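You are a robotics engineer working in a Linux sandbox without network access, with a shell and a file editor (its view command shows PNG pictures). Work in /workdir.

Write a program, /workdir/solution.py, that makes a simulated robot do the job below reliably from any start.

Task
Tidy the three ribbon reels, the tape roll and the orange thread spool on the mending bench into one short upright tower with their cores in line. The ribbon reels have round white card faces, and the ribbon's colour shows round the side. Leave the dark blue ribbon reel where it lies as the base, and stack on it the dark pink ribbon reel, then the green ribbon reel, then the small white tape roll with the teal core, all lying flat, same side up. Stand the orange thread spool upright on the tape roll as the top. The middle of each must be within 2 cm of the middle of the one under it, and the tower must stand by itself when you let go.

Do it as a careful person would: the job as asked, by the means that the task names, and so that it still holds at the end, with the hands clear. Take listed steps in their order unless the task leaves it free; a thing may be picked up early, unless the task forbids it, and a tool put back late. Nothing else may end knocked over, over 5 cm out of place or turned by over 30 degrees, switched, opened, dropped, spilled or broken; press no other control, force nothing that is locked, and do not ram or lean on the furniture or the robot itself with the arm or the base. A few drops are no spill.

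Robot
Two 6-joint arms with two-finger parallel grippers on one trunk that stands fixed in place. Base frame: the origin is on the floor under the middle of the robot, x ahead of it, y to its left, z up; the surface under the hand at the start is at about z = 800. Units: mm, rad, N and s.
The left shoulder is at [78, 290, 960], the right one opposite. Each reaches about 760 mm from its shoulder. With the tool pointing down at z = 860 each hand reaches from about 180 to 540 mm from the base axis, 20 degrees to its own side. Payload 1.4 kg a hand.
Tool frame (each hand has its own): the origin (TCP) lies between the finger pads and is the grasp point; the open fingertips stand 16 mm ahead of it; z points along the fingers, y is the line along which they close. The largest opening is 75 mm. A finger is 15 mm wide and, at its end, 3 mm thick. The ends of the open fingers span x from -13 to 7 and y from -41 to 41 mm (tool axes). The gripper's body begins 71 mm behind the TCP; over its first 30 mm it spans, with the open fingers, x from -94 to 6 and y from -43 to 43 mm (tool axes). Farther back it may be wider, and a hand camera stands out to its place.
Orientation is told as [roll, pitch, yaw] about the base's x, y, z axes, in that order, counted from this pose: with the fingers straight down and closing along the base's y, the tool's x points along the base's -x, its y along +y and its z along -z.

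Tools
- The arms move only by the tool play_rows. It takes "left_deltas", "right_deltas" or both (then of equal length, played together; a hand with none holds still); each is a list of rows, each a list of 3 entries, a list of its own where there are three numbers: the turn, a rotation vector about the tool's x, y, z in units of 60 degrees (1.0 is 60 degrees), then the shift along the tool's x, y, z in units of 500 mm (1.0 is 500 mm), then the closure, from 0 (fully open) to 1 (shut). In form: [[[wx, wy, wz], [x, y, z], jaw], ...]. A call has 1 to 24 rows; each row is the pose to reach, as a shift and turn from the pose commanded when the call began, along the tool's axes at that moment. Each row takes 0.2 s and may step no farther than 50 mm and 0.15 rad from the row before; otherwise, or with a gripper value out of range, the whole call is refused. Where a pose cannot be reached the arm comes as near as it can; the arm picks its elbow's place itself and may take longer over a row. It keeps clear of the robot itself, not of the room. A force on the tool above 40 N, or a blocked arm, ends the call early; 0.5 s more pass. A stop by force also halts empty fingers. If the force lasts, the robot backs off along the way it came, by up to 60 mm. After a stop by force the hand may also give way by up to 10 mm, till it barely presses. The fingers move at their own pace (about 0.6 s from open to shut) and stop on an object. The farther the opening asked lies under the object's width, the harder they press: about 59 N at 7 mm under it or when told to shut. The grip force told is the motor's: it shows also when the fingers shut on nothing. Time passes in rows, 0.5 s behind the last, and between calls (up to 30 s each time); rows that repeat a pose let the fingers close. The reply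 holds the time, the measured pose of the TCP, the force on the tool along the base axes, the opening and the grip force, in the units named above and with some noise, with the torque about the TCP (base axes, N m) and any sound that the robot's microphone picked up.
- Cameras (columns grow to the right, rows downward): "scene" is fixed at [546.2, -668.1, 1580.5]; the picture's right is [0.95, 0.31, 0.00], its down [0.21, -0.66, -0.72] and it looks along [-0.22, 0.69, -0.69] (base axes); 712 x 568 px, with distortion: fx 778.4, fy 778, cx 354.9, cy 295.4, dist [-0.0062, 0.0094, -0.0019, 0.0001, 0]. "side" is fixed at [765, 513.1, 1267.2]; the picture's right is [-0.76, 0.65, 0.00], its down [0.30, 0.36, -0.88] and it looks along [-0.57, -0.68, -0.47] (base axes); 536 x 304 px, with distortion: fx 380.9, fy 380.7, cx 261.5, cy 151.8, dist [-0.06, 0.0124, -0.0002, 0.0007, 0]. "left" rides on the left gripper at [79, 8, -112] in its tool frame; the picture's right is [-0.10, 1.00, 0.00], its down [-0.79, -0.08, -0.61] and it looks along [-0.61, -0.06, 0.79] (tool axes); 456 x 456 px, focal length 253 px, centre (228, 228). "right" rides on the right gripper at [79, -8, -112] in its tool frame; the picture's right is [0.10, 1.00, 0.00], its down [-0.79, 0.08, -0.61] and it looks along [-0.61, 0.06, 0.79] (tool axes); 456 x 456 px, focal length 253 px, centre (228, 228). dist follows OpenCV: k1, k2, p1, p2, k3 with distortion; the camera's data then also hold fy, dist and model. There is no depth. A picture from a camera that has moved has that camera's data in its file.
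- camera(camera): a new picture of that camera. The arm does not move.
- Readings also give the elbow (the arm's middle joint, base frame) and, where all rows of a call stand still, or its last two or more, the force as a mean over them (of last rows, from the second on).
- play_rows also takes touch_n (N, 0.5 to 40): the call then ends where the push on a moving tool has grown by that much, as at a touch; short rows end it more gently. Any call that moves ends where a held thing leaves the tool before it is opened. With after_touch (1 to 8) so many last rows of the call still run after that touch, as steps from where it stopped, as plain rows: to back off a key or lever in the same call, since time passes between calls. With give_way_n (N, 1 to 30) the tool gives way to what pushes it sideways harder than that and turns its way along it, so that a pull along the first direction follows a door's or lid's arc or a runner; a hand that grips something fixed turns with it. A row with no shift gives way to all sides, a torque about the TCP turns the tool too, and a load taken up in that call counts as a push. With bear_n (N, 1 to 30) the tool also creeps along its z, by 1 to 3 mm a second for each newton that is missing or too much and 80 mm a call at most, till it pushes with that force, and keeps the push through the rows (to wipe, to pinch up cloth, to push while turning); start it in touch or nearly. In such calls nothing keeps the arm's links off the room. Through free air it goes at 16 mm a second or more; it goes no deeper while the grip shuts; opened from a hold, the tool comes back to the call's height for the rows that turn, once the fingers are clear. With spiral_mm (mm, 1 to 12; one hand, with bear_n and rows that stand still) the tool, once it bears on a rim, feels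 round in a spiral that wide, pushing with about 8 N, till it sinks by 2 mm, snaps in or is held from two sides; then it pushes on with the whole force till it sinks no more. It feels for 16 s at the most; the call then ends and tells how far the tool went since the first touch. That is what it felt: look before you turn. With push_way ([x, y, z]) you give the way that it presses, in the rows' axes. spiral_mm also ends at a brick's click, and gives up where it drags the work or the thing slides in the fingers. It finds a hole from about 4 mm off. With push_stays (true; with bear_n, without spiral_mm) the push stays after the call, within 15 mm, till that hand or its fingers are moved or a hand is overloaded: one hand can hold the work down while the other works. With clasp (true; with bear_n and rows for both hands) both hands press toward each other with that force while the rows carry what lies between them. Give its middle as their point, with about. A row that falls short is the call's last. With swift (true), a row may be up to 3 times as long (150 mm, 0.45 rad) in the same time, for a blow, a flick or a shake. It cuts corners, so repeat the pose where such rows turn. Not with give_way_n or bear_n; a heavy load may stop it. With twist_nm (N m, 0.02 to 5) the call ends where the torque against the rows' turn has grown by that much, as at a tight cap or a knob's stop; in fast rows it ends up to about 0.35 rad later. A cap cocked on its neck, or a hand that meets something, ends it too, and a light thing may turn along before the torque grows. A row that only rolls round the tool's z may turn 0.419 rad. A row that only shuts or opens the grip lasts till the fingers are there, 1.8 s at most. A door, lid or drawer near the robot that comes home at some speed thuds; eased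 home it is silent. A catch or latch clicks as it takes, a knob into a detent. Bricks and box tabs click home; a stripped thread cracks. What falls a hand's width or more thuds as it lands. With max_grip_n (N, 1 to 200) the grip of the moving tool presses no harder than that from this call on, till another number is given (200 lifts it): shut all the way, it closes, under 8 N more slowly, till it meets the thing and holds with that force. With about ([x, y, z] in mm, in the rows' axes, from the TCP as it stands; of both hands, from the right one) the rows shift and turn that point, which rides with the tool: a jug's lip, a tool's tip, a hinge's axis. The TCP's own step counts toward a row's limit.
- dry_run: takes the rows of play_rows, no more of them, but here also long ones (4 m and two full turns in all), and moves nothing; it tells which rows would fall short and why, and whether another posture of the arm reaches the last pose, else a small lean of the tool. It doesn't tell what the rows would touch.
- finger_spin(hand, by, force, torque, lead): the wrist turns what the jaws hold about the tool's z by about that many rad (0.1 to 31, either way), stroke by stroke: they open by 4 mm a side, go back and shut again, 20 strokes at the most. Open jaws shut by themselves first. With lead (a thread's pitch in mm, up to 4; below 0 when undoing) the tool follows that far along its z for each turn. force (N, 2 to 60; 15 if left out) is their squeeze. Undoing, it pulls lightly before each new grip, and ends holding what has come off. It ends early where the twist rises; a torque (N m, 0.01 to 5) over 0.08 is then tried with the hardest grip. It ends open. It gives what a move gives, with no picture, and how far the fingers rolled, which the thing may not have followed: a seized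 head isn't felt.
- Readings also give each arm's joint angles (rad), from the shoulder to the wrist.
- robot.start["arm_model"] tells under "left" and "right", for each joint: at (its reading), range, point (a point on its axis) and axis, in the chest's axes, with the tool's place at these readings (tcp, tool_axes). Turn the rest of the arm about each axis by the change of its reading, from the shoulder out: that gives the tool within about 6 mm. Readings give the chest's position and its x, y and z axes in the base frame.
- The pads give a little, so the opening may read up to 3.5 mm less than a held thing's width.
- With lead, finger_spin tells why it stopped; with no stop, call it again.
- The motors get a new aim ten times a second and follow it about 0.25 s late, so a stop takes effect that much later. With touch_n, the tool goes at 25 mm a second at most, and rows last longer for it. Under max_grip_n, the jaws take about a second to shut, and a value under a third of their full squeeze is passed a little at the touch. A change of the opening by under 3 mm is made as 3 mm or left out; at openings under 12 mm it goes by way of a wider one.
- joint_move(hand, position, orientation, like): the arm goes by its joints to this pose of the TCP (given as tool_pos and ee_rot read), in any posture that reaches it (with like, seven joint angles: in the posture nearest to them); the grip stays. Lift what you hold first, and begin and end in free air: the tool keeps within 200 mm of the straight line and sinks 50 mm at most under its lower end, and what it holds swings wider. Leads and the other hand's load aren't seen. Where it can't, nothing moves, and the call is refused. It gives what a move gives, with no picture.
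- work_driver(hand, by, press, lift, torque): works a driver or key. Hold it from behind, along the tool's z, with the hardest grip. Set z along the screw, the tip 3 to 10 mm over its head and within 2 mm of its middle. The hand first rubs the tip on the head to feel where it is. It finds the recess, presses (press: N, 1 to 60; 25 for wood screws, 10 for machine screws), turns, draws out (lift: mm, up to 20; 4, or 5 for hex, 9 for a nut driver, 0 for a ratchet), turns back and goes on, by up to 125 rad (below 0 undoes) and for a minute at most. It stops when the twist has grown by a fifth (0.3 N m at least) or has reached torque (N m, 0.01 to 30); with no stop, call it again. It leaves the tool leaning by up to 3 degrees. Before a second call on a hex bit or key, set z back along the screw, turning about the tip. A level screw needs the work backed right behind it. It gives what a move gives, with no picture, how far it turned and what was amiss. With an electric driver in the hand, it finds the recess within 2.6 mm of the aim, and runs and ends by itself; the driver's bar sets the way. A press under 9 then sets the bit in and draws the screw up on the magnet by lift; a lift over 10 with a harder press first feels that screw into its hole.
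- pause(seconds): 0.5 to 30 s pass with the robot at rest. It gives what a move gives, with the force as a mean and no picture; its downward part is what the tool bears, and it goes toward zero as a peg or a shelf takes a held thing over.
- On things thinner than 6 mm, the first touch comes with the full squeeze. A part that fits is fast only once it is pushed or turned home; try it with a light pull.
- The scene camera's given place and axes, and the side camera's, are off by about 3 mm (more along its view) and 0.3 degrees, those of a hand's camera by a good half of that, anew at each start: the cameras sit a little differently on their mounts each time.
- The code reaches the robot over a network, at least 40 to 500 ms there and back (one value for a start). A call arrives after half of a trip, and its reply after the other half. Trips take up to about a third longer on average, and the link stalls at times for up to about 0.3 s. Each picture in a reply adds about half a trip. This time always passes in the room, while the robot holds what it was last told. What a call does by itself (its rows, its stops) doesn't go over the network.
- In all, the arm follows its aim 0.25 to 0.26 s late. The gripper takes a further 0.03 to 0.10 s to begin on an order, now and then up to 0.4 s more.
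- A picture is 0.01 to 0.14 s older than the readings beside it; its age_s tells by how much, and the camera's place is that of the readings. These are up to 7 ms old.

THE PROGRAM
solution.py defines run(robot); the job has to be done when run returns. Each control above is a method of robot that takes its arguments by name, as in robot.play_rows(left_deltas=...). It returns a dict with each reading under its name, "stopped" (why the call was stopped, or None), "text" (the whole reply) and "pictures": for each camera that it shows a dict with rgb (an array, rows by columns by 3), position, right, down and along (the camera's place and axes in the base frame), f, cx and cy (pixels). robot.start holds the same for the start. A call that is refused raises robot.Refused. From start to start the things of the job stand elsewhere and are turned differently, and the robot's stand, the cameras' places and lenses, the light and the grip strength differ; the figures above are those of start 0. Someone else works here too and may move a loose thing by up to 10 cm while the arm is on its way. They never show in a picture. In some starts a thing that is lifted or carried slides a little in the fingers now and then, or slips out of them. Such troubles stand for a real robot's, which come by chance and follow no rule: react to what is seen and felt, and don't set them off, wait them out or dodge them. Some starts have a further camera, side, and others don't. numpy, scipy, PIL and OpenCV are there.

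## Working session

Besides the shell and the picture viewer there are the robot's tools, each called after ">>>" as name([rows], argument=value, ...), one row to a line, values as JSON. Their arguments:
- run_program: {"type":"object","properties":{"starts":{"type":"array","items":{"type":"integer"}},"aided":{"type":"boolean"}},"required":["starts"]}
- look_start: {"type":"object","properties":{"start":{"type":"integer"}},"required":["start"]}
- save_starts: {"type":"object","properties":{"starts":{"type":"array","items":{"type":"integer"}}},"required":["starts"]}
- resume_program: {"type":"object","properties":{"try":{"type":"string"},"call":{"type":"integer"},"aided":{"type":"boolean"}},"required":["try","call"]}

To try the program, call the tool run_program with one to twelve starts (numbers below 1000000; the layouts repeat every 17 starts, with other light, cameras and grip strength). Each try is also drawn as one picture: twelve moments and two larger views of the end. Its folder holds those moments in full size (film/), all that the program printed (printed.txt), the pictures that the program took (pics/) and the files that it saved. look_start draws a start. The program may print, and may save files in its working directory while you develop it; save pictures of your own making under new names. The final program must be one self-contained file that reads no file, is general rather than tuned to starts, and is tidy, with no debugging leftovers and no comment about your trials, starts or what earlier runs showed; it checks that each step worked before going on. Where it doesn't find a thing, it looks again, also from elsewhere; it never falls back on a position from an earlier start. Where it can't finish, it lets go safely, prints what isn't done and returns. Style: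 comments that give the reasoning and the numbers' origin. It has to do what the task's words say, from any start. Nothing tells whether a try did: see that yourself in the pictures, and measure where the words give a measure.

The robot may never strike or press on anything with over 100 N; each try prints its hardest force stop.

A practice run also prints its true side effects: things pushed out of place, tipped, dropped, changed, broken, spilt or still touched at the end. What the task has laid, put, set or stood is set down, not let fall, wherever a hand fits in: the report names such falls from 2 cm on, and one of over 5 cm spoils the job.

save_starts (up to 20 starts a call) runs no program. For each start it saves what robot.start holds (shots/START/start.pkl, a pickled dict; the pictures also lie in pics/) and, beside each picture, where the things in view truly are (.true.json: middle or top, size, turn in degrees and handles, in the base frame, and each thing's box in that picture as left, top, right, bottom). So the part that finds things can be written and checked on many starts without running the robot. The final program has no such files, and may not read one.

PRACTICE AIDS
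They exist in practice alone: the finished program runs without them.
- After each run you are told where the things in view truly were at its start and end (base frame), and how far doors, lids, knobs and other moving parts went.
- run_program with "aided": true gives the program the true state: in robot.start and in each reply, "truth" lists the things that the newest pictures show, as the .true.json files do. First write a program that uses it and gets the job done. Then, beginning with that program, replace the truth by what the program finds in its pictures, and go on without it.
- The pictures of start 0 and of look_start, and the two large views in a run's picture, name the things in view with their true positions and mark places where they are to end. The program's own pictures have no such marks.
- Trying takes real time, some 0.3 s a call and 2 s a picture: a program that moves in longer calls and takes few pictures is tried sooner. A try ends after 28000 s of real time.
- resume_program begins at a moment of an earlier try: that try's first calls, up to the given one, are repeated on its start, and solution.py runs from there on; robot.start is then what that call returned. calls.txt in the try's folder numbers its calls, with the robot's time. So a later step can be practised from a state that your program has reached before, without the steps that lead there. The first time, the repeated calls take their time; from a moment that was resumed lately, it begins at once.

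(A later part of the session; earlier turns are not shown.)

>>> run_program(starts=[8500,8501,8502,8503,8504,8505,8506,8507,8508,8509,8510,8511])

```text
start 8500: the program ran to its end; ended at 185 s after 101 calls; force stops 0; side effects: none; picture: runs/023_start8500/film.png
truly, at the start (base frame, mm): ribbon reel middle [382.0, -164.0, 812.0], turned -126.0 degrees; ribbon reel middle [572.0, 57.0, 812.0], turned -132.0 degrees; ribbon reel middle [335.0, 121.0, 812.0], turned -74.0 degrees; surgical tape roll middle [486.0, 142.0, 806.0], turned -13.0 degrees; thread spool middle [526.0, -29.0, 825.0], turned 74.0 degrees; empty bobbin middle [600.0, -210.0, 806.0], turned 90.0 degrees; sewing speed dial middle [672.0, -95.0, 1010.0], turned to 60.0 degrees (shut 0.0, open 120.0); leather tag middle [580.0, -290.0, 802.0], turned 87.0 degrees; sewing machine power switch middle [671.0, -95.0, 882.0], turned to -0.0 degrees (shut 0.0, open 36.0); empty bobbin middle [650.0, -210.0, 806.0], turned 90.0 degrees; sewing start button middle [695.0, 190.0, 970.0], slid to -0.0 (shut 0.0, open 3.0); cloth patch middle [606.0, 353.0, 801.0], its own corners [[670.0, 284.0, 801.0], [672.0, 412.0, 802.0], [546.0, 420.0, 803.0], [543.0, 292.0, 802.0]], 100% lying open; leather tag middle [665.0, -290.0, 802.0], turned 96.0 degrees; sewing machine handwheel middle [750.0, -162.0, 1020.0], turned to 0.0 degrees (shut 0.0, open 360.0); empty bobbin middle [700.0, -210.0, 806.0], turned 90.0 degrees; bobbin winder lever middle [747.0, -115.0, 1090.0], turned to -0.0 degrees (shut 0.0, open 36.0)
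truly, at the end (base frame, mm): ribbon reel middle [572.0, 56.0, 836.0], turned -76.0 degrees; ribbon reel middle [572.0, 57.0, 812.0], turned -132.0 degrees; ribbon reel middle [571.0, 57.0, 860.0], turned -57.0 degrees; surgical tape roll middle [572.0, 58.0, 878.0], turned -7.0 degrees; thread spool middle [574.0, 61.0, 910.0], turned 78.0 degrees; leather tag middle [580.0, -290.0, 802.0], turned 87.0 degrees; cloth patch middle [606.0, 353.0, 801.0], its own corners [[670.0, 284.0, 801.0], [672.0, 412.0, 802.0], [546.0, 420.0, 803.0], [543.0, 292.0, 802.0]], 100% lying open; notions chest top left drawer middle [470.0, -478.0, 634.0], slid to 0.0 (shut 0.0, open 384.0); eyelet press plunger middle [680.0, -390.0, 984.0], slid to -0.0 (shut 0.0, open 29.0); mending chest top right drawer middle [469.0, 579.0, 634.0], slid to 0.0 (shut 0.0, open 384.0); tailor chalk middle [662.0, 479.0, 803.0], turned 110.0 degrees; empty bobbin middle [600.0, -210.0, 806.0], turned 90.0 degrees; leather tag middle [665.0, -290.0, 802.0], turned 96.0 degrees
truly, parts that move: sewing speed dial turns from 0 (shut) to 120 (open) degrees: 60 at the start, 60 to 60 on the way, 60 at the end; sewing machine power switch turns from 0 (shut) to 36 (open) degrees: -0 at the start, -0 to -0 on the way, -0 at the end; sewing start button slides from 0 (shut) to 3 (open) mm: -0 at the start, -0 to -0 on the way, -0 at the end; sewing machine handwheel turns from 0 (shut) to 360 (open) degrees: 0 at the start, 0 to 0 on the way, 0 at the end; bobbin winder lever turns from 0 (shut) to 36 (open) degrees: -0 at the start, -0 to -0 on the way, -0 at the end; eyelet press plunger slides from 0 (shut) to 29 (open) mm: -0 at the start, -0 to -0 on the way, -0 at the end; presser foot slides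 from 0 (shut) to 26 (open) mm: 0.1 at the start, 0.1 to 0.1 on the way, 0.1 at the end; bobbin winder turns from 0 (shut) to 360 (open) degrees: 0 at the start, 0 to 0 on the way, 0 at the end
The tower stands.

start 8501: the program ran to its end; ended at 170 s after 105 calls; force stops 0; side effects: none; picture: runs/023_start8501/film.png
truly, at the start (base frame, mm): ribbon reel middle [417.0, -60.0, 812.0], turned -179.0 degrees; ribbon reel middle [526.0, -7.0, 812.0], turned -34.0 degrees; ribbon reel middle [430.0, 237.0, 812.0], turned 155.0 degrees; surgical tape roll middle [550.0, 154.0, 806.0], turned -13.0 degrees; thread spool middle [692.0, -112.0, 825.0], turned -136.0 degrees
truly, at the end (base frame, mm): ribbon reel middle [521.0, -10.0, 836.0], turned 169.0 degrees; ribbon reel middle [526.0, -7.0, 812.0], turned -34.0 degrees; ribbon reel middle [520.0, -10.0, 860.0], turned 131.0 degrees; surgical tape roll middle [520.0, -10.0, 878.0], turned -30.0 degrees; thread spool middle [523.0, -7.0, 910.0], turned -119.0 degrees; tailor chalk middle [643.0, 429.0, 803.0], turned 110.0 degrees
truly, parts that move: sewing machine power switch turns from 0 (shut) to 36 (open) degrees: -0 at the start, -0 to -0 on the way, -0 at the end; sewing speed dial turns from 0 (shut) to 120 (open) degrees: 60 at the start, 60 to 60 on the way, 60 at the end; sewing start button slides from 0 (shut) to 3 (open) mm: -0 at the start, -0 to -0 on the way, -0 at the end; mending chest top right drawer slides from 0 (shut) to 384 (open) mm: 0 at the start, 0 to 0 on the way, 0 at the end; presser foot slides from 0 (shut) to 26 (open) mm: 0.1 at the start, 0.1 to 0.1 on the way, 0.1 at the end; eyelet press plunger slides from 0 (shut) to 29 (open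) mm: -0 at the start, -0 to -0 on the way, -0 at the end; bobbin winder turns from 0 (shut) to 360 (open) degrees: 0 at the start, 0 to 0 on the way, 0 at the end; sewing machine handwheel turns from 0 (shut) to 360 (open) degrees: 0 at the start, 0 to 0 on the way, 0 at the end
The tower stands.

start 8502: the program ran to its end; ended at 222 s after 129 calls; force stops 0; side effects: none; picture: runs/023_start8502/film.png
truly, at the start (base frame, mm): ribbon reel middle [439.0, -94.0, 812.0], turned -95.0 degrees; ribbon reel middle [613.0, -87.0, 812.0], turned -83.0 degrees; ribbon reel middle [395.0, 206.0, 812.0], turned -61.0 degrees; surgical tape roll middle [564.0, 187.0, 806.0], turned 16.0 degrees; thread spool middle [536.0, -56.0, 825.0], turned 141.0 degrees
truly, at the end (base frame, mm): ribbon reel middle [615.0, -87.0, 836.0], turned -103.0 degrees; ribbon reel middle [613.0, -87.0, 812.0], turned -83.0 degrees; ribbon reel middle [615.0, -87.0, 860.0], turned -78.0 degrees; surgical tape roll middle [618.0, -90.0, 878.0], turned -7.0 degrees; thread spool middle [625.0, -89.0, 910.0], turned 134.0 degrees; tailor chalk middle [677.0, 422.0, 803.0], turned 110.0 degrees; leather tag middle [680.0, -390.0, 802.0], turned 87.0 degrees
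truly, parts that move: mending chest top right drawer slides from 0 (shut) to 384 (open) mm: 0 at the start, 0 to 0 on the way, 0 at the end; sewing machine power switch turns from 0 (shut) to 36 (open) degrees: -0 at the start, -0 to -0 on the way, -0 at the end; sewing speed dial turns from 0 (shut) to 120 (open) degrees: 60 at the start, 60 to 60 on the way, 60 at the end; sewing start button slides from 0 (shut) to 3 (open) mm: -0 at the start, -0 to -0 on the way, -0 at the end; presser foot slides from 0 (shut) to 26 (open) mm: 0.1 at the start, 0.1 to 0.1 on the way, 0.1 at the end; bobbin winder lever turns from 0 (shut) to 36 (open) degrees: -0 at the start, -0 to -0 on the way, -0 at the end; notions chest top left drawer slides from 0 (shut) to 384 (open) mm: 0 at the start, 0 to 0 on the way, 0 at the end; sewing machine handwheel turns from 0 (shut) to 360 (open) degrees: 0 at the start, 0 to 0 on the way, 0 at the end
Setback: the spool has been moved
The tower stands.

start 8503: the program ran to its end; ended at 226 s after 118 calls; force stops 0; side effects: none; picture: runs/023_start8503/film.png
truly, at the start (base frame, mm): ribbon reel middle [478.0, -200.0, 812.0], turned -176.0 degrees; ribbon reel middle [572.0, -49.0, 812.0], turned 157.0 degrees; ribbon reel middle [404.0, 167.0, 812.0], turned -64.0 degrees; surgical tape roll middle [646.0, 143.0, 806.0], turned -111.0 degrees; thread spool middle [594.0, -191.0, 825.0], turned -143.0 degrees
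truly, at the end (base frame, mm): ribbon reel middle [571.0, -50.0, 836.0], turned -154.0 degrees; ribbon reel middle [572.0, -49.0, 812.0], turned 157.0 degrees; ribbon reel middle [571.0, -50.0, 860.0], turned -92.0 degrees; surgical tape roll middle [573.0, -52.0, 878.0], turned -130.0 degrees; thread spool middle [573.0, -51.0, 910.0], turned -124.0 degrees; leather tag middle [630.0, -340.0, 802.0], turned 87.0 degrees; notions chest top left drawer middle [520.0, -529.0, 634.0], slid to 0.0 (shut 0.0, open 384.0); cloth patch middle [656.0, 303.0, 801.0], its own corners [[720.0, 234.0, 801.0], [723.0, 362.0, 802.0], [596.0, 370.0, 803.0], [593.0, 242.0, 802.0]], 100% lying open; tailor chalk middle [685.0, 429.0, 803.0], turned 110.0 degrees; empty bobbin middle [650.0, -260.0, 806.0], turned 90.0 degrees; eyelet press plunger middle [730.0, -440.0, 984.0], slid to -0.0 (shut 0.0, open 29.0)
truly, parts that move: mending chest top right drawer slides from 0 (shut) to 384 (open) mm: 0 at the start, 0 to 0 on the way, 0 at the end; sewing machine power switch turns from 0 (shut) to 36 (open) degrees: -0 at the start, -0 to -0 on the way, -0 at the end; sewing speed dial turns from 0 (shut) to 120 (open) degrees: 60 at the start, 60 to 60 on the way, 60 at the end; eyelet press plunger slides from 0 (shut) to 29 (open) mm: -0 at the start, -0 to -0 on the way, -0 at the end; sewing machine handwheel turns from 0 (shut) to 360 (open) degrees: 0 at the start, 0 to 0 on the way, 0 at the end; bobbin winder lever turns from 0 (shut) to 36 (open) degrees: -0 at the start, -0 to -0 on the way, -0 at the end; notions chest top left drawer slides from 0 (shut) to 384 (open) mm: 0 at the start, 0 to 0 on the way, 0 at the end; sewing start button slides from 0 (shut) to 3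 (open) mm: -0 at the start, -0 to -0 on the way, -0 at the end
The tower stands.

start 8504: the program ran to its end; ended at 166 s after 108 calls; force stops 0; side effects: none; picture: runs/023_start8504/film.png
truly, at the start (base frame, mm): ribbon reel middle [329.0, -105.0, 812.0], turned -136.0 degrees; ribbon reel middle [458.0, 48.0, 812.0], turned -177.0 degrees; ribbon reel middle [463.0, 258.0, 812.0], turned -133.0 degrees; surgical tape roll middle [557.0, 199.0, 806.0], turned 94.0 degrees; thread spool middle [454.0, -145.0, 825.0], turned -150.0 degrees; sewing speed dial middle [672.0, -145.0, 1010.0], turned to 60.0 degrees (shut 0.0, open 120.0); empty bobbin middle [600.0, -260.0, 806.0], turned 90.0 degrees; sewing machine power switch middle [671.0, -145.0, 882.0], turned to -0.0 degrees (shut 0.0, open 36.0); sewing start button middle [695.0, 140.0, 970.0], slid to -0.0 (shut 0.0, open 3.0); cloth patch middle [606.0, 303.0, 801.0], its own corners [[670.0, 234.0, 801.0], [673.0, 362.0, 802.0], [546.0, 370.0, 803.0], [543.0, 242.0, 802.0]], 100% lying open; leather tag middle [580.0, -340.0, 802.0], turned 87.0 degrees; empty bobbin middle [650.0, -260.0, 806.0], turned 90.0 degrees; wound bobbin middle [692.0, 140.0, 852.0], turned 90.0 degrees; sewing machine handwheel middle [750.0, -212.0, 1020.0], turned to 0.0 degrees (shut 0.0, open 360.0)
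truly, at the end (base frame, mm): ribbon reel middle [456.0, 51.0, 836.0], turned -112.0 degrees; ribbon reel middle [458.0, 48.0, 812.0], turned -177.0 degrees; ribbon reel middle [454.0, 51.0, 860.0], turned 178.0 degrees; surgical tape roll middle [453.0, 51.0, 878.0], turned 55.0 degrees; thread spool middle [456.0, 54.0, 910.0], turned -134.0 degrees; leather tag middle [580.0, -340.0, 802.0], turned 87.0 degrees; cloth patch middle [606.0, 303.0, 801.0], its own corners [[670.0, 234.0, 801.0], [673.0, 362.0, 802.0], [546.0, 370.0, 803.0], [543.0, 242.0, 802.0]], 100% lying open; empty bobbin middle [600.0, -260.0, 806.0], turned 90.0 degrees; eyelet press plunger middle [680.0, -440.0, 984.0], slid to -0.0 (shut 0.0, open 29.0); notions chest top left drawer middle [470.0, -528.0, 634.0], slid to 0.0 (shut 0.0, open 384.0); tailor chalk middle [647.0, 429.0, 803.0], turned 110.0 degrees; leather tag middle [665.0, -340.0, 802.0], turned 96.0 degrees; empty bobbin middle [650.0, -260.0, 806.0], turned 90.0 degrees
truly, parts that move: sewing speed dial turns from 0 (shut) to 120 (open) degrees: 60 at the start, 60 to 60 on the way, 60 at the end; sewing machine power switch turns from 0 (shut) to 36 (open) degrees: -0 at the start, -0 to -0 on the way, -0 at the end; sewing start button slides from 0 (shut) to 3 (open) mm: -0 at the start, -0 to -0 on the way, -0 at the end; sewing machine handwheel turns from 0 (shut) to 360 (open) degrees: 0 at the start, 0 to 0 on the way, 0 at the end; eyelet press plunger slides from 0 (shut) to 29 (open) mm: -0 at the start, -0 to -0 on the way, -0 at the end; presser foot slides from 0 (shut) to 26 (open) mm: 0.1 at the start, 0.1 to 0.1 on the way, 0.1 at the end; bobbin winder lever turns from 0 (shut) to 36 (open) degrees: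 -0 at the start, -0 to -0 on the way, -0 at the end; notions chest top left drawer slides from 0 (shut) to 384 (open) mm: 0 at the start, 0 to 0 on the way, 0 at the end
Setback: the pink reel is not where it was
The tower stands.

start 8505: the program ran to its end; ended at 187 s after 108 calls; force stops 0; side effects: none; picture: runs/023_start8505/film.png
truly, at the start (base frame, mm): ribbon reel middle [347.0, -151.0, 812.0], turned 95.0 degrees; ribbon reel middle [342.0, 37.0, 812.0], turned -33.0 degrees; ribbon reel middle [445.0, 153.0, 812.0], turned 98.0 degrees; surgical tape roll middle [417.0, 240.0, 806.0], turned 60.0 degrees; thread spool middle [506.0, -87.0, 825.0], turned 7.0 degrees
truly, at the end (base frame, mm): ribbon reel middle [341.0, 40.0, 836.0], turned 110.0 degrees; ribbon reel middle [342.0, 37.0, 812.0], turned -33.0 degrees; ribbon reel middle [338.0, 43.0, 860.0], turned 75.0 degrees; surgical tape roll middle [336.0, 43.0, 878.0], turned 27.0 degrees; thread spool middle [337.0, 45.0, 910.0], turned 32.0 degrees; leather tag middle [630.0, -290.0, 802.0], turned 87.0 degrees; notions chest top left drawer middle [520.0, -478.0, 634.0], slid to 0.0 (shut 0.0, open 384.0); eyelet press plunger middle [730.0, -390.0, 984.0], slid to -0.0 (shut 0.0, open 29.0)
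truly, parts that move: notions chest top left drawer slides from 0 (shut) to 384 (open) mm: 0 at the start, 0 to 0 on the way, 0 at the end; eyelet press plunger slides from 0 (shut) to 29 (open) mm: -0 at the start, -0 to -0 on the way, -0 at the end; sewing speed dial turns from 0 (shut) to 120 (open) degrees: 60 at the start, 60 to 60 on the way, 60 at the end; sewing start button slides from 0 (shut) to 3 (open) mm: -0 at the start, -0 to -0 on the way, -0 at the end; presser foot slides from 0 (shut) to 26 (open) mm: 0.1 at the start, 0.1 to 0.1 on the way, 0.1 at the end; sewing machine power switch turns from 0 (shut) to 36 (open) degrees: -0 at the start, -0 to -0 on the way, -0 at the end; bobbin winder lever turns from 0 (shut) to 36 (open) degrees: -0 at the start, -0 to -0 on the way, -0 at the end; bobbin winder turns from 0 (shut) to 360 (open) degrees: 0 at the start, 0 to 0 on the way, 0 at the end
The tower stands.

start 8506: the program ran to its end; ended at 167 s after 107 calls; force stops 0; side effects: none; picture: runs/023_start8506/film.png
truly, at the start (base frame, mm): ribbon reel middle [343.0, -67.0, 812.0], turned -160.0 degrees; ribbon reel middle [457.0, -38.0, 812.0], turned 13.0 degrees; ribbon reel middle [288.0, 132.0, 812.0], turned 99.0 degrees; surgical tape roll middle [594.0, 46.0, 806.0], turned -2.0 degrees; thread spool middle [556.0, -53.0, 825.0], turned -43.0 degrees; cloth patch middle [606.0, 253.0, 801.0], its own corners [[670.0, 184.0, 801.0], [673.0, 312.0, 802.0], [546.0, 320.0, 803.0], [543.0, 192.0, 802.0]], 100% lying open; sewing start button middle [695.0, 90.0, 970.0], slid to -0.0 (shut 0.0, open 3.0); wound bobbin middle [692.0, 90.0, 852.0], turned 90.0 degrees; sewing speed dial middle [672.0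, -195.0, 1010.0], turned to 60.0 degrees (shut 0.0, open 120.0); tailor chalk middle [610.0, 379.0, 803.0], turned 110.0 degrees; sewing machine power switch middle [670.0, -195.0, 882.0], turned to -0.0 degrees (shut 0.0, open 36.0)
truly, at the end (base frame, mm): ribbon reel middle [458.0, -38.0, 836.0], turned -148.0 degrees; ribbon reel middle [457.0, -38.0, 812.0], turned 13.0 degrees; ribbon reel middle [456.0, -36.0, 860.0], turned 96.0 degrees; surgical tape roll middle [456.0, -38.0, 878.0], turned -27.0 degrees; thread spool middle [457.0, -37.0, 910.0], turned -40.0 degrees; leather tag middle [580.0, -390.0, 802.0], turned 87.0 degrees; tailor chalk middle [610.0, 379.0, 803.0], turned 110.0 degrees; empty bobbin middle [600.0, -310.0, 806.0], turned 90.0 degrees; eyelet press plunger middle [680.0, -490.0, 984.0], slid to -0.0 (shut 0.0, open 29.0); cloth patch middle [606.0, 253.0, 801.0], its own corners [[670.0, 184.0, 801.0], [673.0, 312.0, 802.0], [546.0, 320.0, 803.0], [543.0, 192.0, 802.0]], 100% lying open; notions chest top left drawer middle [470.0, -579.0, 634.0], slid to 0.0 (shut 0.0, open 384.0); leather tag middle [665.0, -390.0, 802.0], turned 96.0 degrees; empty bobbin middle [650.0, -310.0, 806.0], turned 90.0 degrees; clothes press dial middle [592.0, 730.0, 826.0], turned to 0.0 degrees (shut 0.0, open 120.0)
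truly, parts that move: sewing start button slides from 0 (shut) to 3 (open) mm: -0 at the start, -0 to -0 on the way, -0 at the end; sewing speed dial turns from 0 (shut) to 120 (open) degrees: 60 at the start, 60 to 60 on the way, 60 at the end; sewing machine power switch turns from 0 (shut) to 36 (open) degrees: -0 at the start, -0 to -0 on the way, -0 at the end; eyelet press plunger slides from 0 (shut) to 29 (open) mm: -0 at the start, -0 to -0 on the way, -0 at the end; presser foot slides from 0 (shut) to 26 (open) mm: 0.1 at the start, 0.1 to 0.1 on the way, 0.1 at the end; notions chest top left drawer slides from 0 (shut) to 384 (open) mm: 0 at the start, 0 to 0 on the way, 0 at the end; clothes press dial turns from 0 (shut) to 120 (open) degrees: 0 at the start, 0 to 0 on the way, 0 at the end; sewing machine handwheel turns from 0 (shut) to 360 (open) degrees: 0 at the start, 0 to 0 on the way, 0 at the end
The tower stands.

start 8507: the program ran to its end; ended at 239 s after 120 calls; force stops 0; side effects: none; picture: runs/023_start8507/film.png
truly, at the start (base frame, mm): ribbon reel middle [341.0, -122.0, 812.0], turned -106.0 degrees; ribbon reel middle [562.0, -27.0, 812.0], turned -3.0 degrees; ribbon reel middle [348.0, 192.0, 812.0], turned 133.0 degrees; surgical tape roll middle [544.0, 182.0, 806.0], turned -176.0 degrees; thread spool middle [493.0, -59.0, 825.0], turned 140.0 degrees; cloth patch middle [656.0, 303.0, 801.0], its own corners [[720.0, 234.0, 801.0], [723.0, 362.0, 802.0], [596.0, 370.0, 803.0], [593.0, 242.0, 802.0]], 100% lying open; sewing start button middle [745.0, 140.0, 970.0], slid to -0.0 (shut 0.0, open 3.0)
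truly, at the end (base frame, mm): ribbon reel middle [560.0, -30.0, 836.0], turned -120.0 degrees; ribbon reel middle [562.0, -27.0, 812.0], turned -3.0 degrees; ribbon reel middle [556.0, -33.0, 860.0], turned 101.0 degrees; surgical tape roll middle [560.0, -36.0, 878.0], turned 164.0 degrees; thread spool middle [560.0, -37.0, 910.0], turned 140.0 degrees; tailor chalk middle [627.0, 459.0, 803.0], turned 110.0 degrees; leather tag middle [630.0, -340.0, 802.0], turned 87.0 degrees; notions chest top left drawer middle [520.0, -528.0, 634.0], slid to 0.0 (shut 0.0, open 384.0); cloth patch middle [656.0, 303.0, 801.0], its own corners [[720.0, 234.0, 801.0], [723.0, 362.0, 802.0], [596.0, 370.0, 803.0], [593.0, 242.0, 802.0]], 100% lying open; empty bobbin middle [650.0, -260.0, 806.0], turned 90.0 degrees; eyelet press plunger middle [730.0, -440.0, 984.0], slid to -0.0 (shut 0.0, open 29.0)
truly, parts that move: sewing start button slides from 0 (shut) to 3 (open) mm: -0 at the start, -0 to -0 on the way, -0 at the end; mending chest top right drawer slides from 0 (shut) to 384 (open) mm: 0 at the start, 0 to 0 on the way, 0 at the end; sewing speed dial turns from 0 (shut) to 120 (open) degrees: 60 at the start, 60 to 60 on the way, 60 at the end; presser foot slides from 0 (shut) to 26 (open) mm: 0.1 at the start, 0.1 to 0.1 on the way, 0.1 at the end; sewing machine handwheel turns from 0 (shut) to 360 (open) degrees: 0 at the start, 0 to 0 on the way, 0 at the end; sewing machine power switch turns from 0 (shut) to 36 (open) degrees: -0 at the start, -0 to -0 on the way, -0 at the end; bobbin winder lever turns from 0 (shut) to 36 (open) degrees: -0 at the start, -0 to -0 on the way, -0 at the end; notions chest top left drawer slides from 0 (shut) to 384 (open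) mm: 0 at the start, 0 to 0 on the way, 0 at the end
The tower stands.

start 8508: the program ran to its end; ended at 170 s after 101 calls; force stops 0; side effects: none; picture: runs/023_start8508/film.png
truly, at the start (base frame, mm): ribbon reel middle [406.0, -177.0, 812.0], turned -136.0 degrees; ribbon reel middle [461.0, -7.0, 812.0], turned -76.0 degrees; ribbon reel middle [332.0, 173.0, 812.0], turned 155.0 degrees; surgical tape roll middle [613.0, 139.0, 806.0], turned 81.0 degrees; thread spool middle [606.0, -17.0, 825.0], turned 55.0 degrees; sewing speed dial middle [672.0, -195.0, 1010.0], turned to 60.0 degrees (shut 0.0, open 120.0); sewing machine power switch middle [671.0, -195.0, 882.0], turned to -0.0 degrees (shut 0.0, open 36.0); empty bobbin middle [600.0, -310.0, 806.0], turned 90.0 degrees; leather tag middle [580.0, -390.0, 802.0], turned 87.0 degrees; empty bobbin middle [650.0, -310.0, 806.0], turned 90.0 degrees; sewing start button middle [695.0, 90.0, 970.0], slid to -0.0 (shut 0.0, open 3.0); cloth patch middle [606.0, 253.0, 801.0], its own corners [[670.0, 184.0, 801.0], [673.0, 312.0, 802.0], [546.0, 320.0, 803.0], [543.0, 192.0, 802.0]], 100% lying open
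truly, at the end (base frame, mm): ribbon reel middle [459.0, -8.0, 836.0], turned -119.0 degrees; ribbon reel middle [461.0, -7.0, 812.0], turned -76.0 degrees; ribbon reel middle [461.0, -10.0, 860.0], turned 142.0 degrees; surgical tape roll middle [462.0, -10.0, 878.0], turned 49.0 degrees; thread spool middle [464.0, -9.0, 910.0], turned 64.0 degrees; tailor chalk middle [577.0, 423.0, 803.0], turned 110.0 degrees; leather tag middle [580.0, -390.0, 802.0], turned 87.0 degrees; empty bobbin middle [600.0, -310.0, 806.0], turned 90.0 degrees; eyelet press plunger middle [680.0, -490.0, 984.0], slid to -0.0 (shut 0.0, open 29.0); cloth patch middle [606.0, 253.0, 801.0], its own corners [[670.0, 184.0, 801.0], [673.0, 312.0, 802.0], [546.0, 320.0, 803.0], [543.0, 192.0, 802.0]], 100% lying open; notions chest top left drawer middle [470.0, -578.0, 634.0], slid to 0.0 (shut 0.0, open 384.0); leather tag middle [665.0, -390.0, 802.0], turned 96.0 degrees; empty bobbin middle [650.0, -310.0, 806.0], turned 90.0 degrees; clothes press dial middle [591.0, 730.0, 826.0], turned to 0.0 degrees (shut 0.0, open 120.0)
truly, parts that move: sewing speed dial turns from 0 (shut) to 120 (open) degrees: 60 at the start, 60 to 60 on the way, 60 at the end; sewing machine power switch turns from 0 (shut) to 36 (open) degrees: -0 at the start, -0 to -0 on the way, -0 at the end; sewing start button slides from 0 (shut) to 3 (open) mm: -0 at the start, -0 to -0 on the way, -0 at the end; clothes press dial turns from 0 (shut) to 120 (open) degrees: 0 at the start, 0 to 0 on the way, 0 at the end; sewing machine handwheel turns from 0 (shut) to 360 (open) degrees: 0 at the start, 0 to 0 on the way, 0 at the end; presser foot slides from 0 (shut) to 26 (open) mm: 0.1 at the start, 0.1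 to 0.1 on the way, 0.1 at the end; eyelet press plunger slides from 0 (shut) to 29 (open) mm: -0 at the start, -0 to -0 on the way, -0 at the end; bobbin winder turns from 0 (shut) to 360 (open) degrees: 0 at the start, 0 to 0 on the way, 0 at the end
The tower stands.

start 8509: the program ran to its end; ended at 241 s after 143 calls; force stops 0; side effects: none; picture: runs/023_start8509/film.png
truly, at the start (base frame, mm): ribbon reel middle [356.0, -114.0, 812.0], turned -119.0 degrees; ribbon reel middle [517.0, 123.0, 812.0], turned 173.0 degrees; ribbon reel middle [385.0, 182.0, 812.0], turned -44.0 degrees; surgical tape roll middle [606.0, 140.0, 806.0], turned -177.0 degrees; thread spool middle [540.0, 41.0, 825.0], turned -137.0 degrees; cloth patch middle [606.0, 353.0, 801.0], its own corners [[670.0, 284.0, 801.0], [673.0, 412.0, 802.0], [546.0, 420.0, 803.0], [543.0, 292.0, 802.0]], 100% lying open; sewing start button middle [695.0, 190.0, 970.0], slid to -0.0 (shut 0.0, open 3.0); leather tag middle [580.0, -290.0, 802.0], turned 87.0 degrees; eyelet press plunger middle [680.0, -390.0, 984.0], slid to -0.0 (shut 0.0, open 29.0); wound bobbin middle [692.0, 190.0, 852.0], turned 90.0 degrees; notions chest top left drawer middle [470.0, -479.0, 634.0], slid to 0.0 (shut 0.0, open 384.0); empty bobbin middle [600.0, -210.0, 806.0], turned 90.0 degrees; presser foot middle [760.0, 216.0, 920.0], slid to 0.1 (shut 0.0, open 26.0)
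truly, at the end (base frame, mm): ribbon reel middle [516.0, 124.0, 836.0], turned -86.0 degrees; ribbon reel middle [517.0, 123.0, 812.0], turned 173.0 degrees; ribbon reel middle [515.0, 126.0, 860.0], turned -45.0 degrees; surgical tape roll middle [515.0, 125.0, 878.0], turned 158.0 degrees; thread spool middle [515.0, 127.0, 910.0], turned -90.0 degrees; cloth patch middle [606.0, 353.0, 801.0], its own corners [[670.0, 284.0, 801.0], [673.0, 412.0, 802.0], [546.0, 420.0, 803.0], [543.0, 292.0, 802.0]], 100% lying open; leather tag middle [580.0, -290.0, 802.0], turned 87.0 degrees; notions chest top left drawer middle [470.0, -479.0, 634.0], slid to 0.0 (shut 0.0, open 384.0); eyelet press plunger middle [680.0, -390.0, 984.0], slid to -0.0 (shut 0.0, open 29.0); empty bobbin middle [600.0, -210.0, 806.0], turned 90.0 degrees; tailor chalk middle [689.0, 479.0, 803.0], turned 110.0 degrees; leather tag middle [665.0, -290.0, 802.0], turned 96.0 degrees
truly, parts that move: sewing start button slides from 0 (shut) to 3 (open) mm: -0 at the start, -0 to -0 on the way, -0 at the end; eyelet press plunger slides from 0 (shut) to 29 (open) mm: -0 at the start, -0 to -0 on the way, -0 at the end; notions chest top left drawer slides from 0 (shut) to 384 (open) mm: 0 at the start, 0 to 0 on the way, 0 at the end; presser foot slides from 0 (shut) to 26 (open) mm: 0.1 at the start, 0.1 to 0.1 on the way, 0.1 at the end; sewing machine power switch turns from 0 (shut) to 36 (open) degrees: -0 at the start, -0 to -0 on the way, -0 at the end; sewing speed dial turns from 0 (shut) to 120 (open) degrees: 60 at the start, 60 to 60 on the way, 60 at the end; bobbin winder turns from 0 (shut) to 360 (open) degrees: 0 at the start, 0 to 0 on the way, 0 at the end; sewing machine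 handwheel turns from 0 (shut) to 360 (open) degrees: 0 at the start, 0 to 0 on the way, 0 at the end
Setback: the spool is not where it was
The tower stands.

start 8510: the program ran to its end; ended at 200 s after 123 calls; force stops 0; side effects: none; picture: runs/023_start8510/film.png
truly, at the start (base frame, mm): ribbon reel middle [461.0, -220.0, 812.0], turned -72.0 degrees; ribbon reel middle [494.0, -21.0, 812.0], turned -45.0 degrees; ribbon reel middle [339.0, -37.0, 812.0], turned 83.0 degrees; surgical tape roll middle [429.0, 94.0, 806.0], turned -179.0 degrees; thread spool middle [588.0, -134.0, 825.0], turned -121.0 degrees; leather tag middle [630.0, -390.0, 802.0], turned 87.0 degrees
truly, at the end (base frame, mm): ribbon reel middle [492.0, -23.0, 836.0], turned -50.0 degrees; ribbon reel middle [494.0, -21.0, 812.0], turned -45.0 degrees; ribbon reel middle [490.0, -21.0, 860.0], turned 102.0 degrees; surgical tape roll middle [489.0, -22.0, 878.0], turned -176.0 degrees; thread spool middle [492.0, -20.0, 910.0], turned -101.0 degrees; tailor chalk middle [595.0, 379.0, 803.0], turned 110.0 degrees; leather tag middle [630.0, -390.0, 802.0], turned 87.0 degrees; empty bobbin middle [650.0, -310.0, 806.0], turned 90.0 degrees; notions chest top left drawer middle [520.0, -578.0, 634.0], slid to 0.0 (shut 0.0, open 384.0); cloth patch middle [656.0, 253.0, 801.0], its own corners [[720.0, 184.0, 801.0], [723.0, 312.0, 802.0], [596.0, 320.0, 803.0], [593.0, 192.0, 802.0]], 100% lying open; eyelet press plunger middle [730.0, -490.0, 984.0], slid to -0.0 (shut 0.0, open 29.0)
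truly, parts that move: mending chest top right drawer slides from 0 (shut) to 384 (open) mm: 0 at the start, 0 to 0 on the way, 0 at the end; sewing machine power switch turns from 0 (shut) to 36 (open) degrees: -0 at the start, -0 to -0 on the way, -0 at the end; sewing speed dial turns from 0 (shut) to 120 (open) degrees: 60 at the start, 60 to 60 on the way, 60 at the end; sewing machine handwheel turns from 0 (shut) to 360 (open) degrees: 0 at the start, 0 to 0 on the way, 0 at the end; eyelet press plunger slides from 0 (shut) to 29 (open) mm: -0 at the start, -0 to -0 on the way, -0 at the end; sewing start button slides from 0 (shut) to 3 (open) mm: -0 at the start, -0 to -0 on the way, -0 at the end; presser foot slides from 0 (shut) to 26 (open) mm: 0.1 at the start, 0.1 to 0.1 on the way, 0.1 at the end; notions chest top left drawer slides from 0 (shut) to 384 (open) mm: 0 at the start, 0 to 0 on the way, 0 at the end
The tower stands.

start 8511: the program ran to its end; ended at 172 s after 109 calls; force stops 0; side effects: none; picture: runs/023_start8511/film.png
truly, at the start (base frame, mm): ribbon reel middle [535.0, -103.0, 812.0], turned -26.0 degrees; ribbon reel middle [542.0, -10.0, 812.0], turned 2.0 degrees; ribbon reel middle [559.0, 113.0, 812.0], turned -73.0 degrees; surgical tape roll middle [641.0, 120.0, 806.0], turned -150.0 degrees; thread spool middle [662.0, 19.0, 825.0], turned 148.0 degrees; leather tag middle [630.0, -340.0, 802.0], turned 87.0 degrees
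truly, at the end (base frame, mm): ribbon reel middle [542.0, -12.0, 836.0], turned -39.0 degrees; ribbon reel middle [542.0, -10.0, 812.0], turned 2.0 degrees; ribbon reel middle [543.0, -13.0, 860.0], turned -85.0 degrees; surgical tape roll middle [544.0, -14.0, 878.0], turned -166.0 degrees; thread spool middle [546.0, -17.0, 910.0], turned 160.0 degrees; leather tag middle [630.0, -340.0, 802.0], turned 87.0 degrees; notions chest top left drawer middle [520.0, -529.0, 634.0], slid to 0.0 (shut 0.0, open 384.0); cloth patch middle [656.0, 303.0, 801.0], its own corners [[720.0, 234.0, 801.0], [723.0, 362.0, 802.0], [596.0, 370.0, 803.0], [593.0, 242.0, 802.0]], 100% lying open; empty bobbin middle [650.0, -260.0, 806.0], turned 90.0 degrees; eyelet press plunger middle [730.0, -440.0, 984.0], slid to -0.0 (shut 0.0, open 29.0)
truly, parts that move: mending chest top right drawer slides from 0 (shut) to 384 (open) mm: 0 at the start, 0 to 0 on the way, 0 at the end; sewing machine power switch turns from 0 (shut) to 36 (open) degrees: -0 at the start, -0 to -0 on the way, -0 at the end; sewing speed dial turns from 0 (shut) to 120 (open) degrees: 60 at the start, 60 to 60 on the way, 60 at the end; sewing machine handwheel turns from 0 (shut) to 360 (open) degrees: 0 at the start, 0 to 0 on the way, 0 at the end; eyelet press plunger slides from 0 (shut) to 29 (open) mm: -0 at the start, -0 to -0 on the way, -0 at the end; bobbin winder lever turns from 0 (shut) to 36 (open) degrees: -0 at the start, -0 to -0 on the way, -0 at the end; sewing start button slides from 0 (shut) to 3 (open) mm: -0 at the start, -0 to -0 on the way, -0 at the end; presser foot slides from 0 (shut) to 26 (open) mm: 0.1 at the start, 0.1 to 0.1 on the way, 0.1 at the end
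The tower stands.
```

```bash
cd /workdir && md5sum solution.py final_b.py && cat v4.py && python3 v4.py 023 && grep -H Setback runs/023_*/printed.txt
```

```text
00ae8f7890a9b21a9d8293b7a1372b7a  solution.py
00ae8f7890a9b21a9d8293b7a1372b7a  final_b.py
from dev import *
import glob,sys
rd=lambda f:cv2.imread(f)[:,:,::-1].copy()
ims=[]
for d in sorted(glob.glob(f'runs/{sys.argv[1]}_*')):
    f=sorted(glob.glob(d+'/pics/*_left.png')+glob.glob(d+'/pics/*_right.png'))[-1]
    im=cv2.rotate(rd(f)[0:300,108:348],cv2.ROTATE_180).copy(); cv2.putText(im,d[14:],(5,20),0,.6,(255,0,0),2); ims.append(im)
sheet(ims,6,'viz/a.png')
runs/023_start8502/printed.txt:Setback: the spool has been moved
runs/023_start8504/printed.txt:Setback: the pink reel is not where it was
runs/023_start8509/printed.txt:Setback: the spool is not where it was
```

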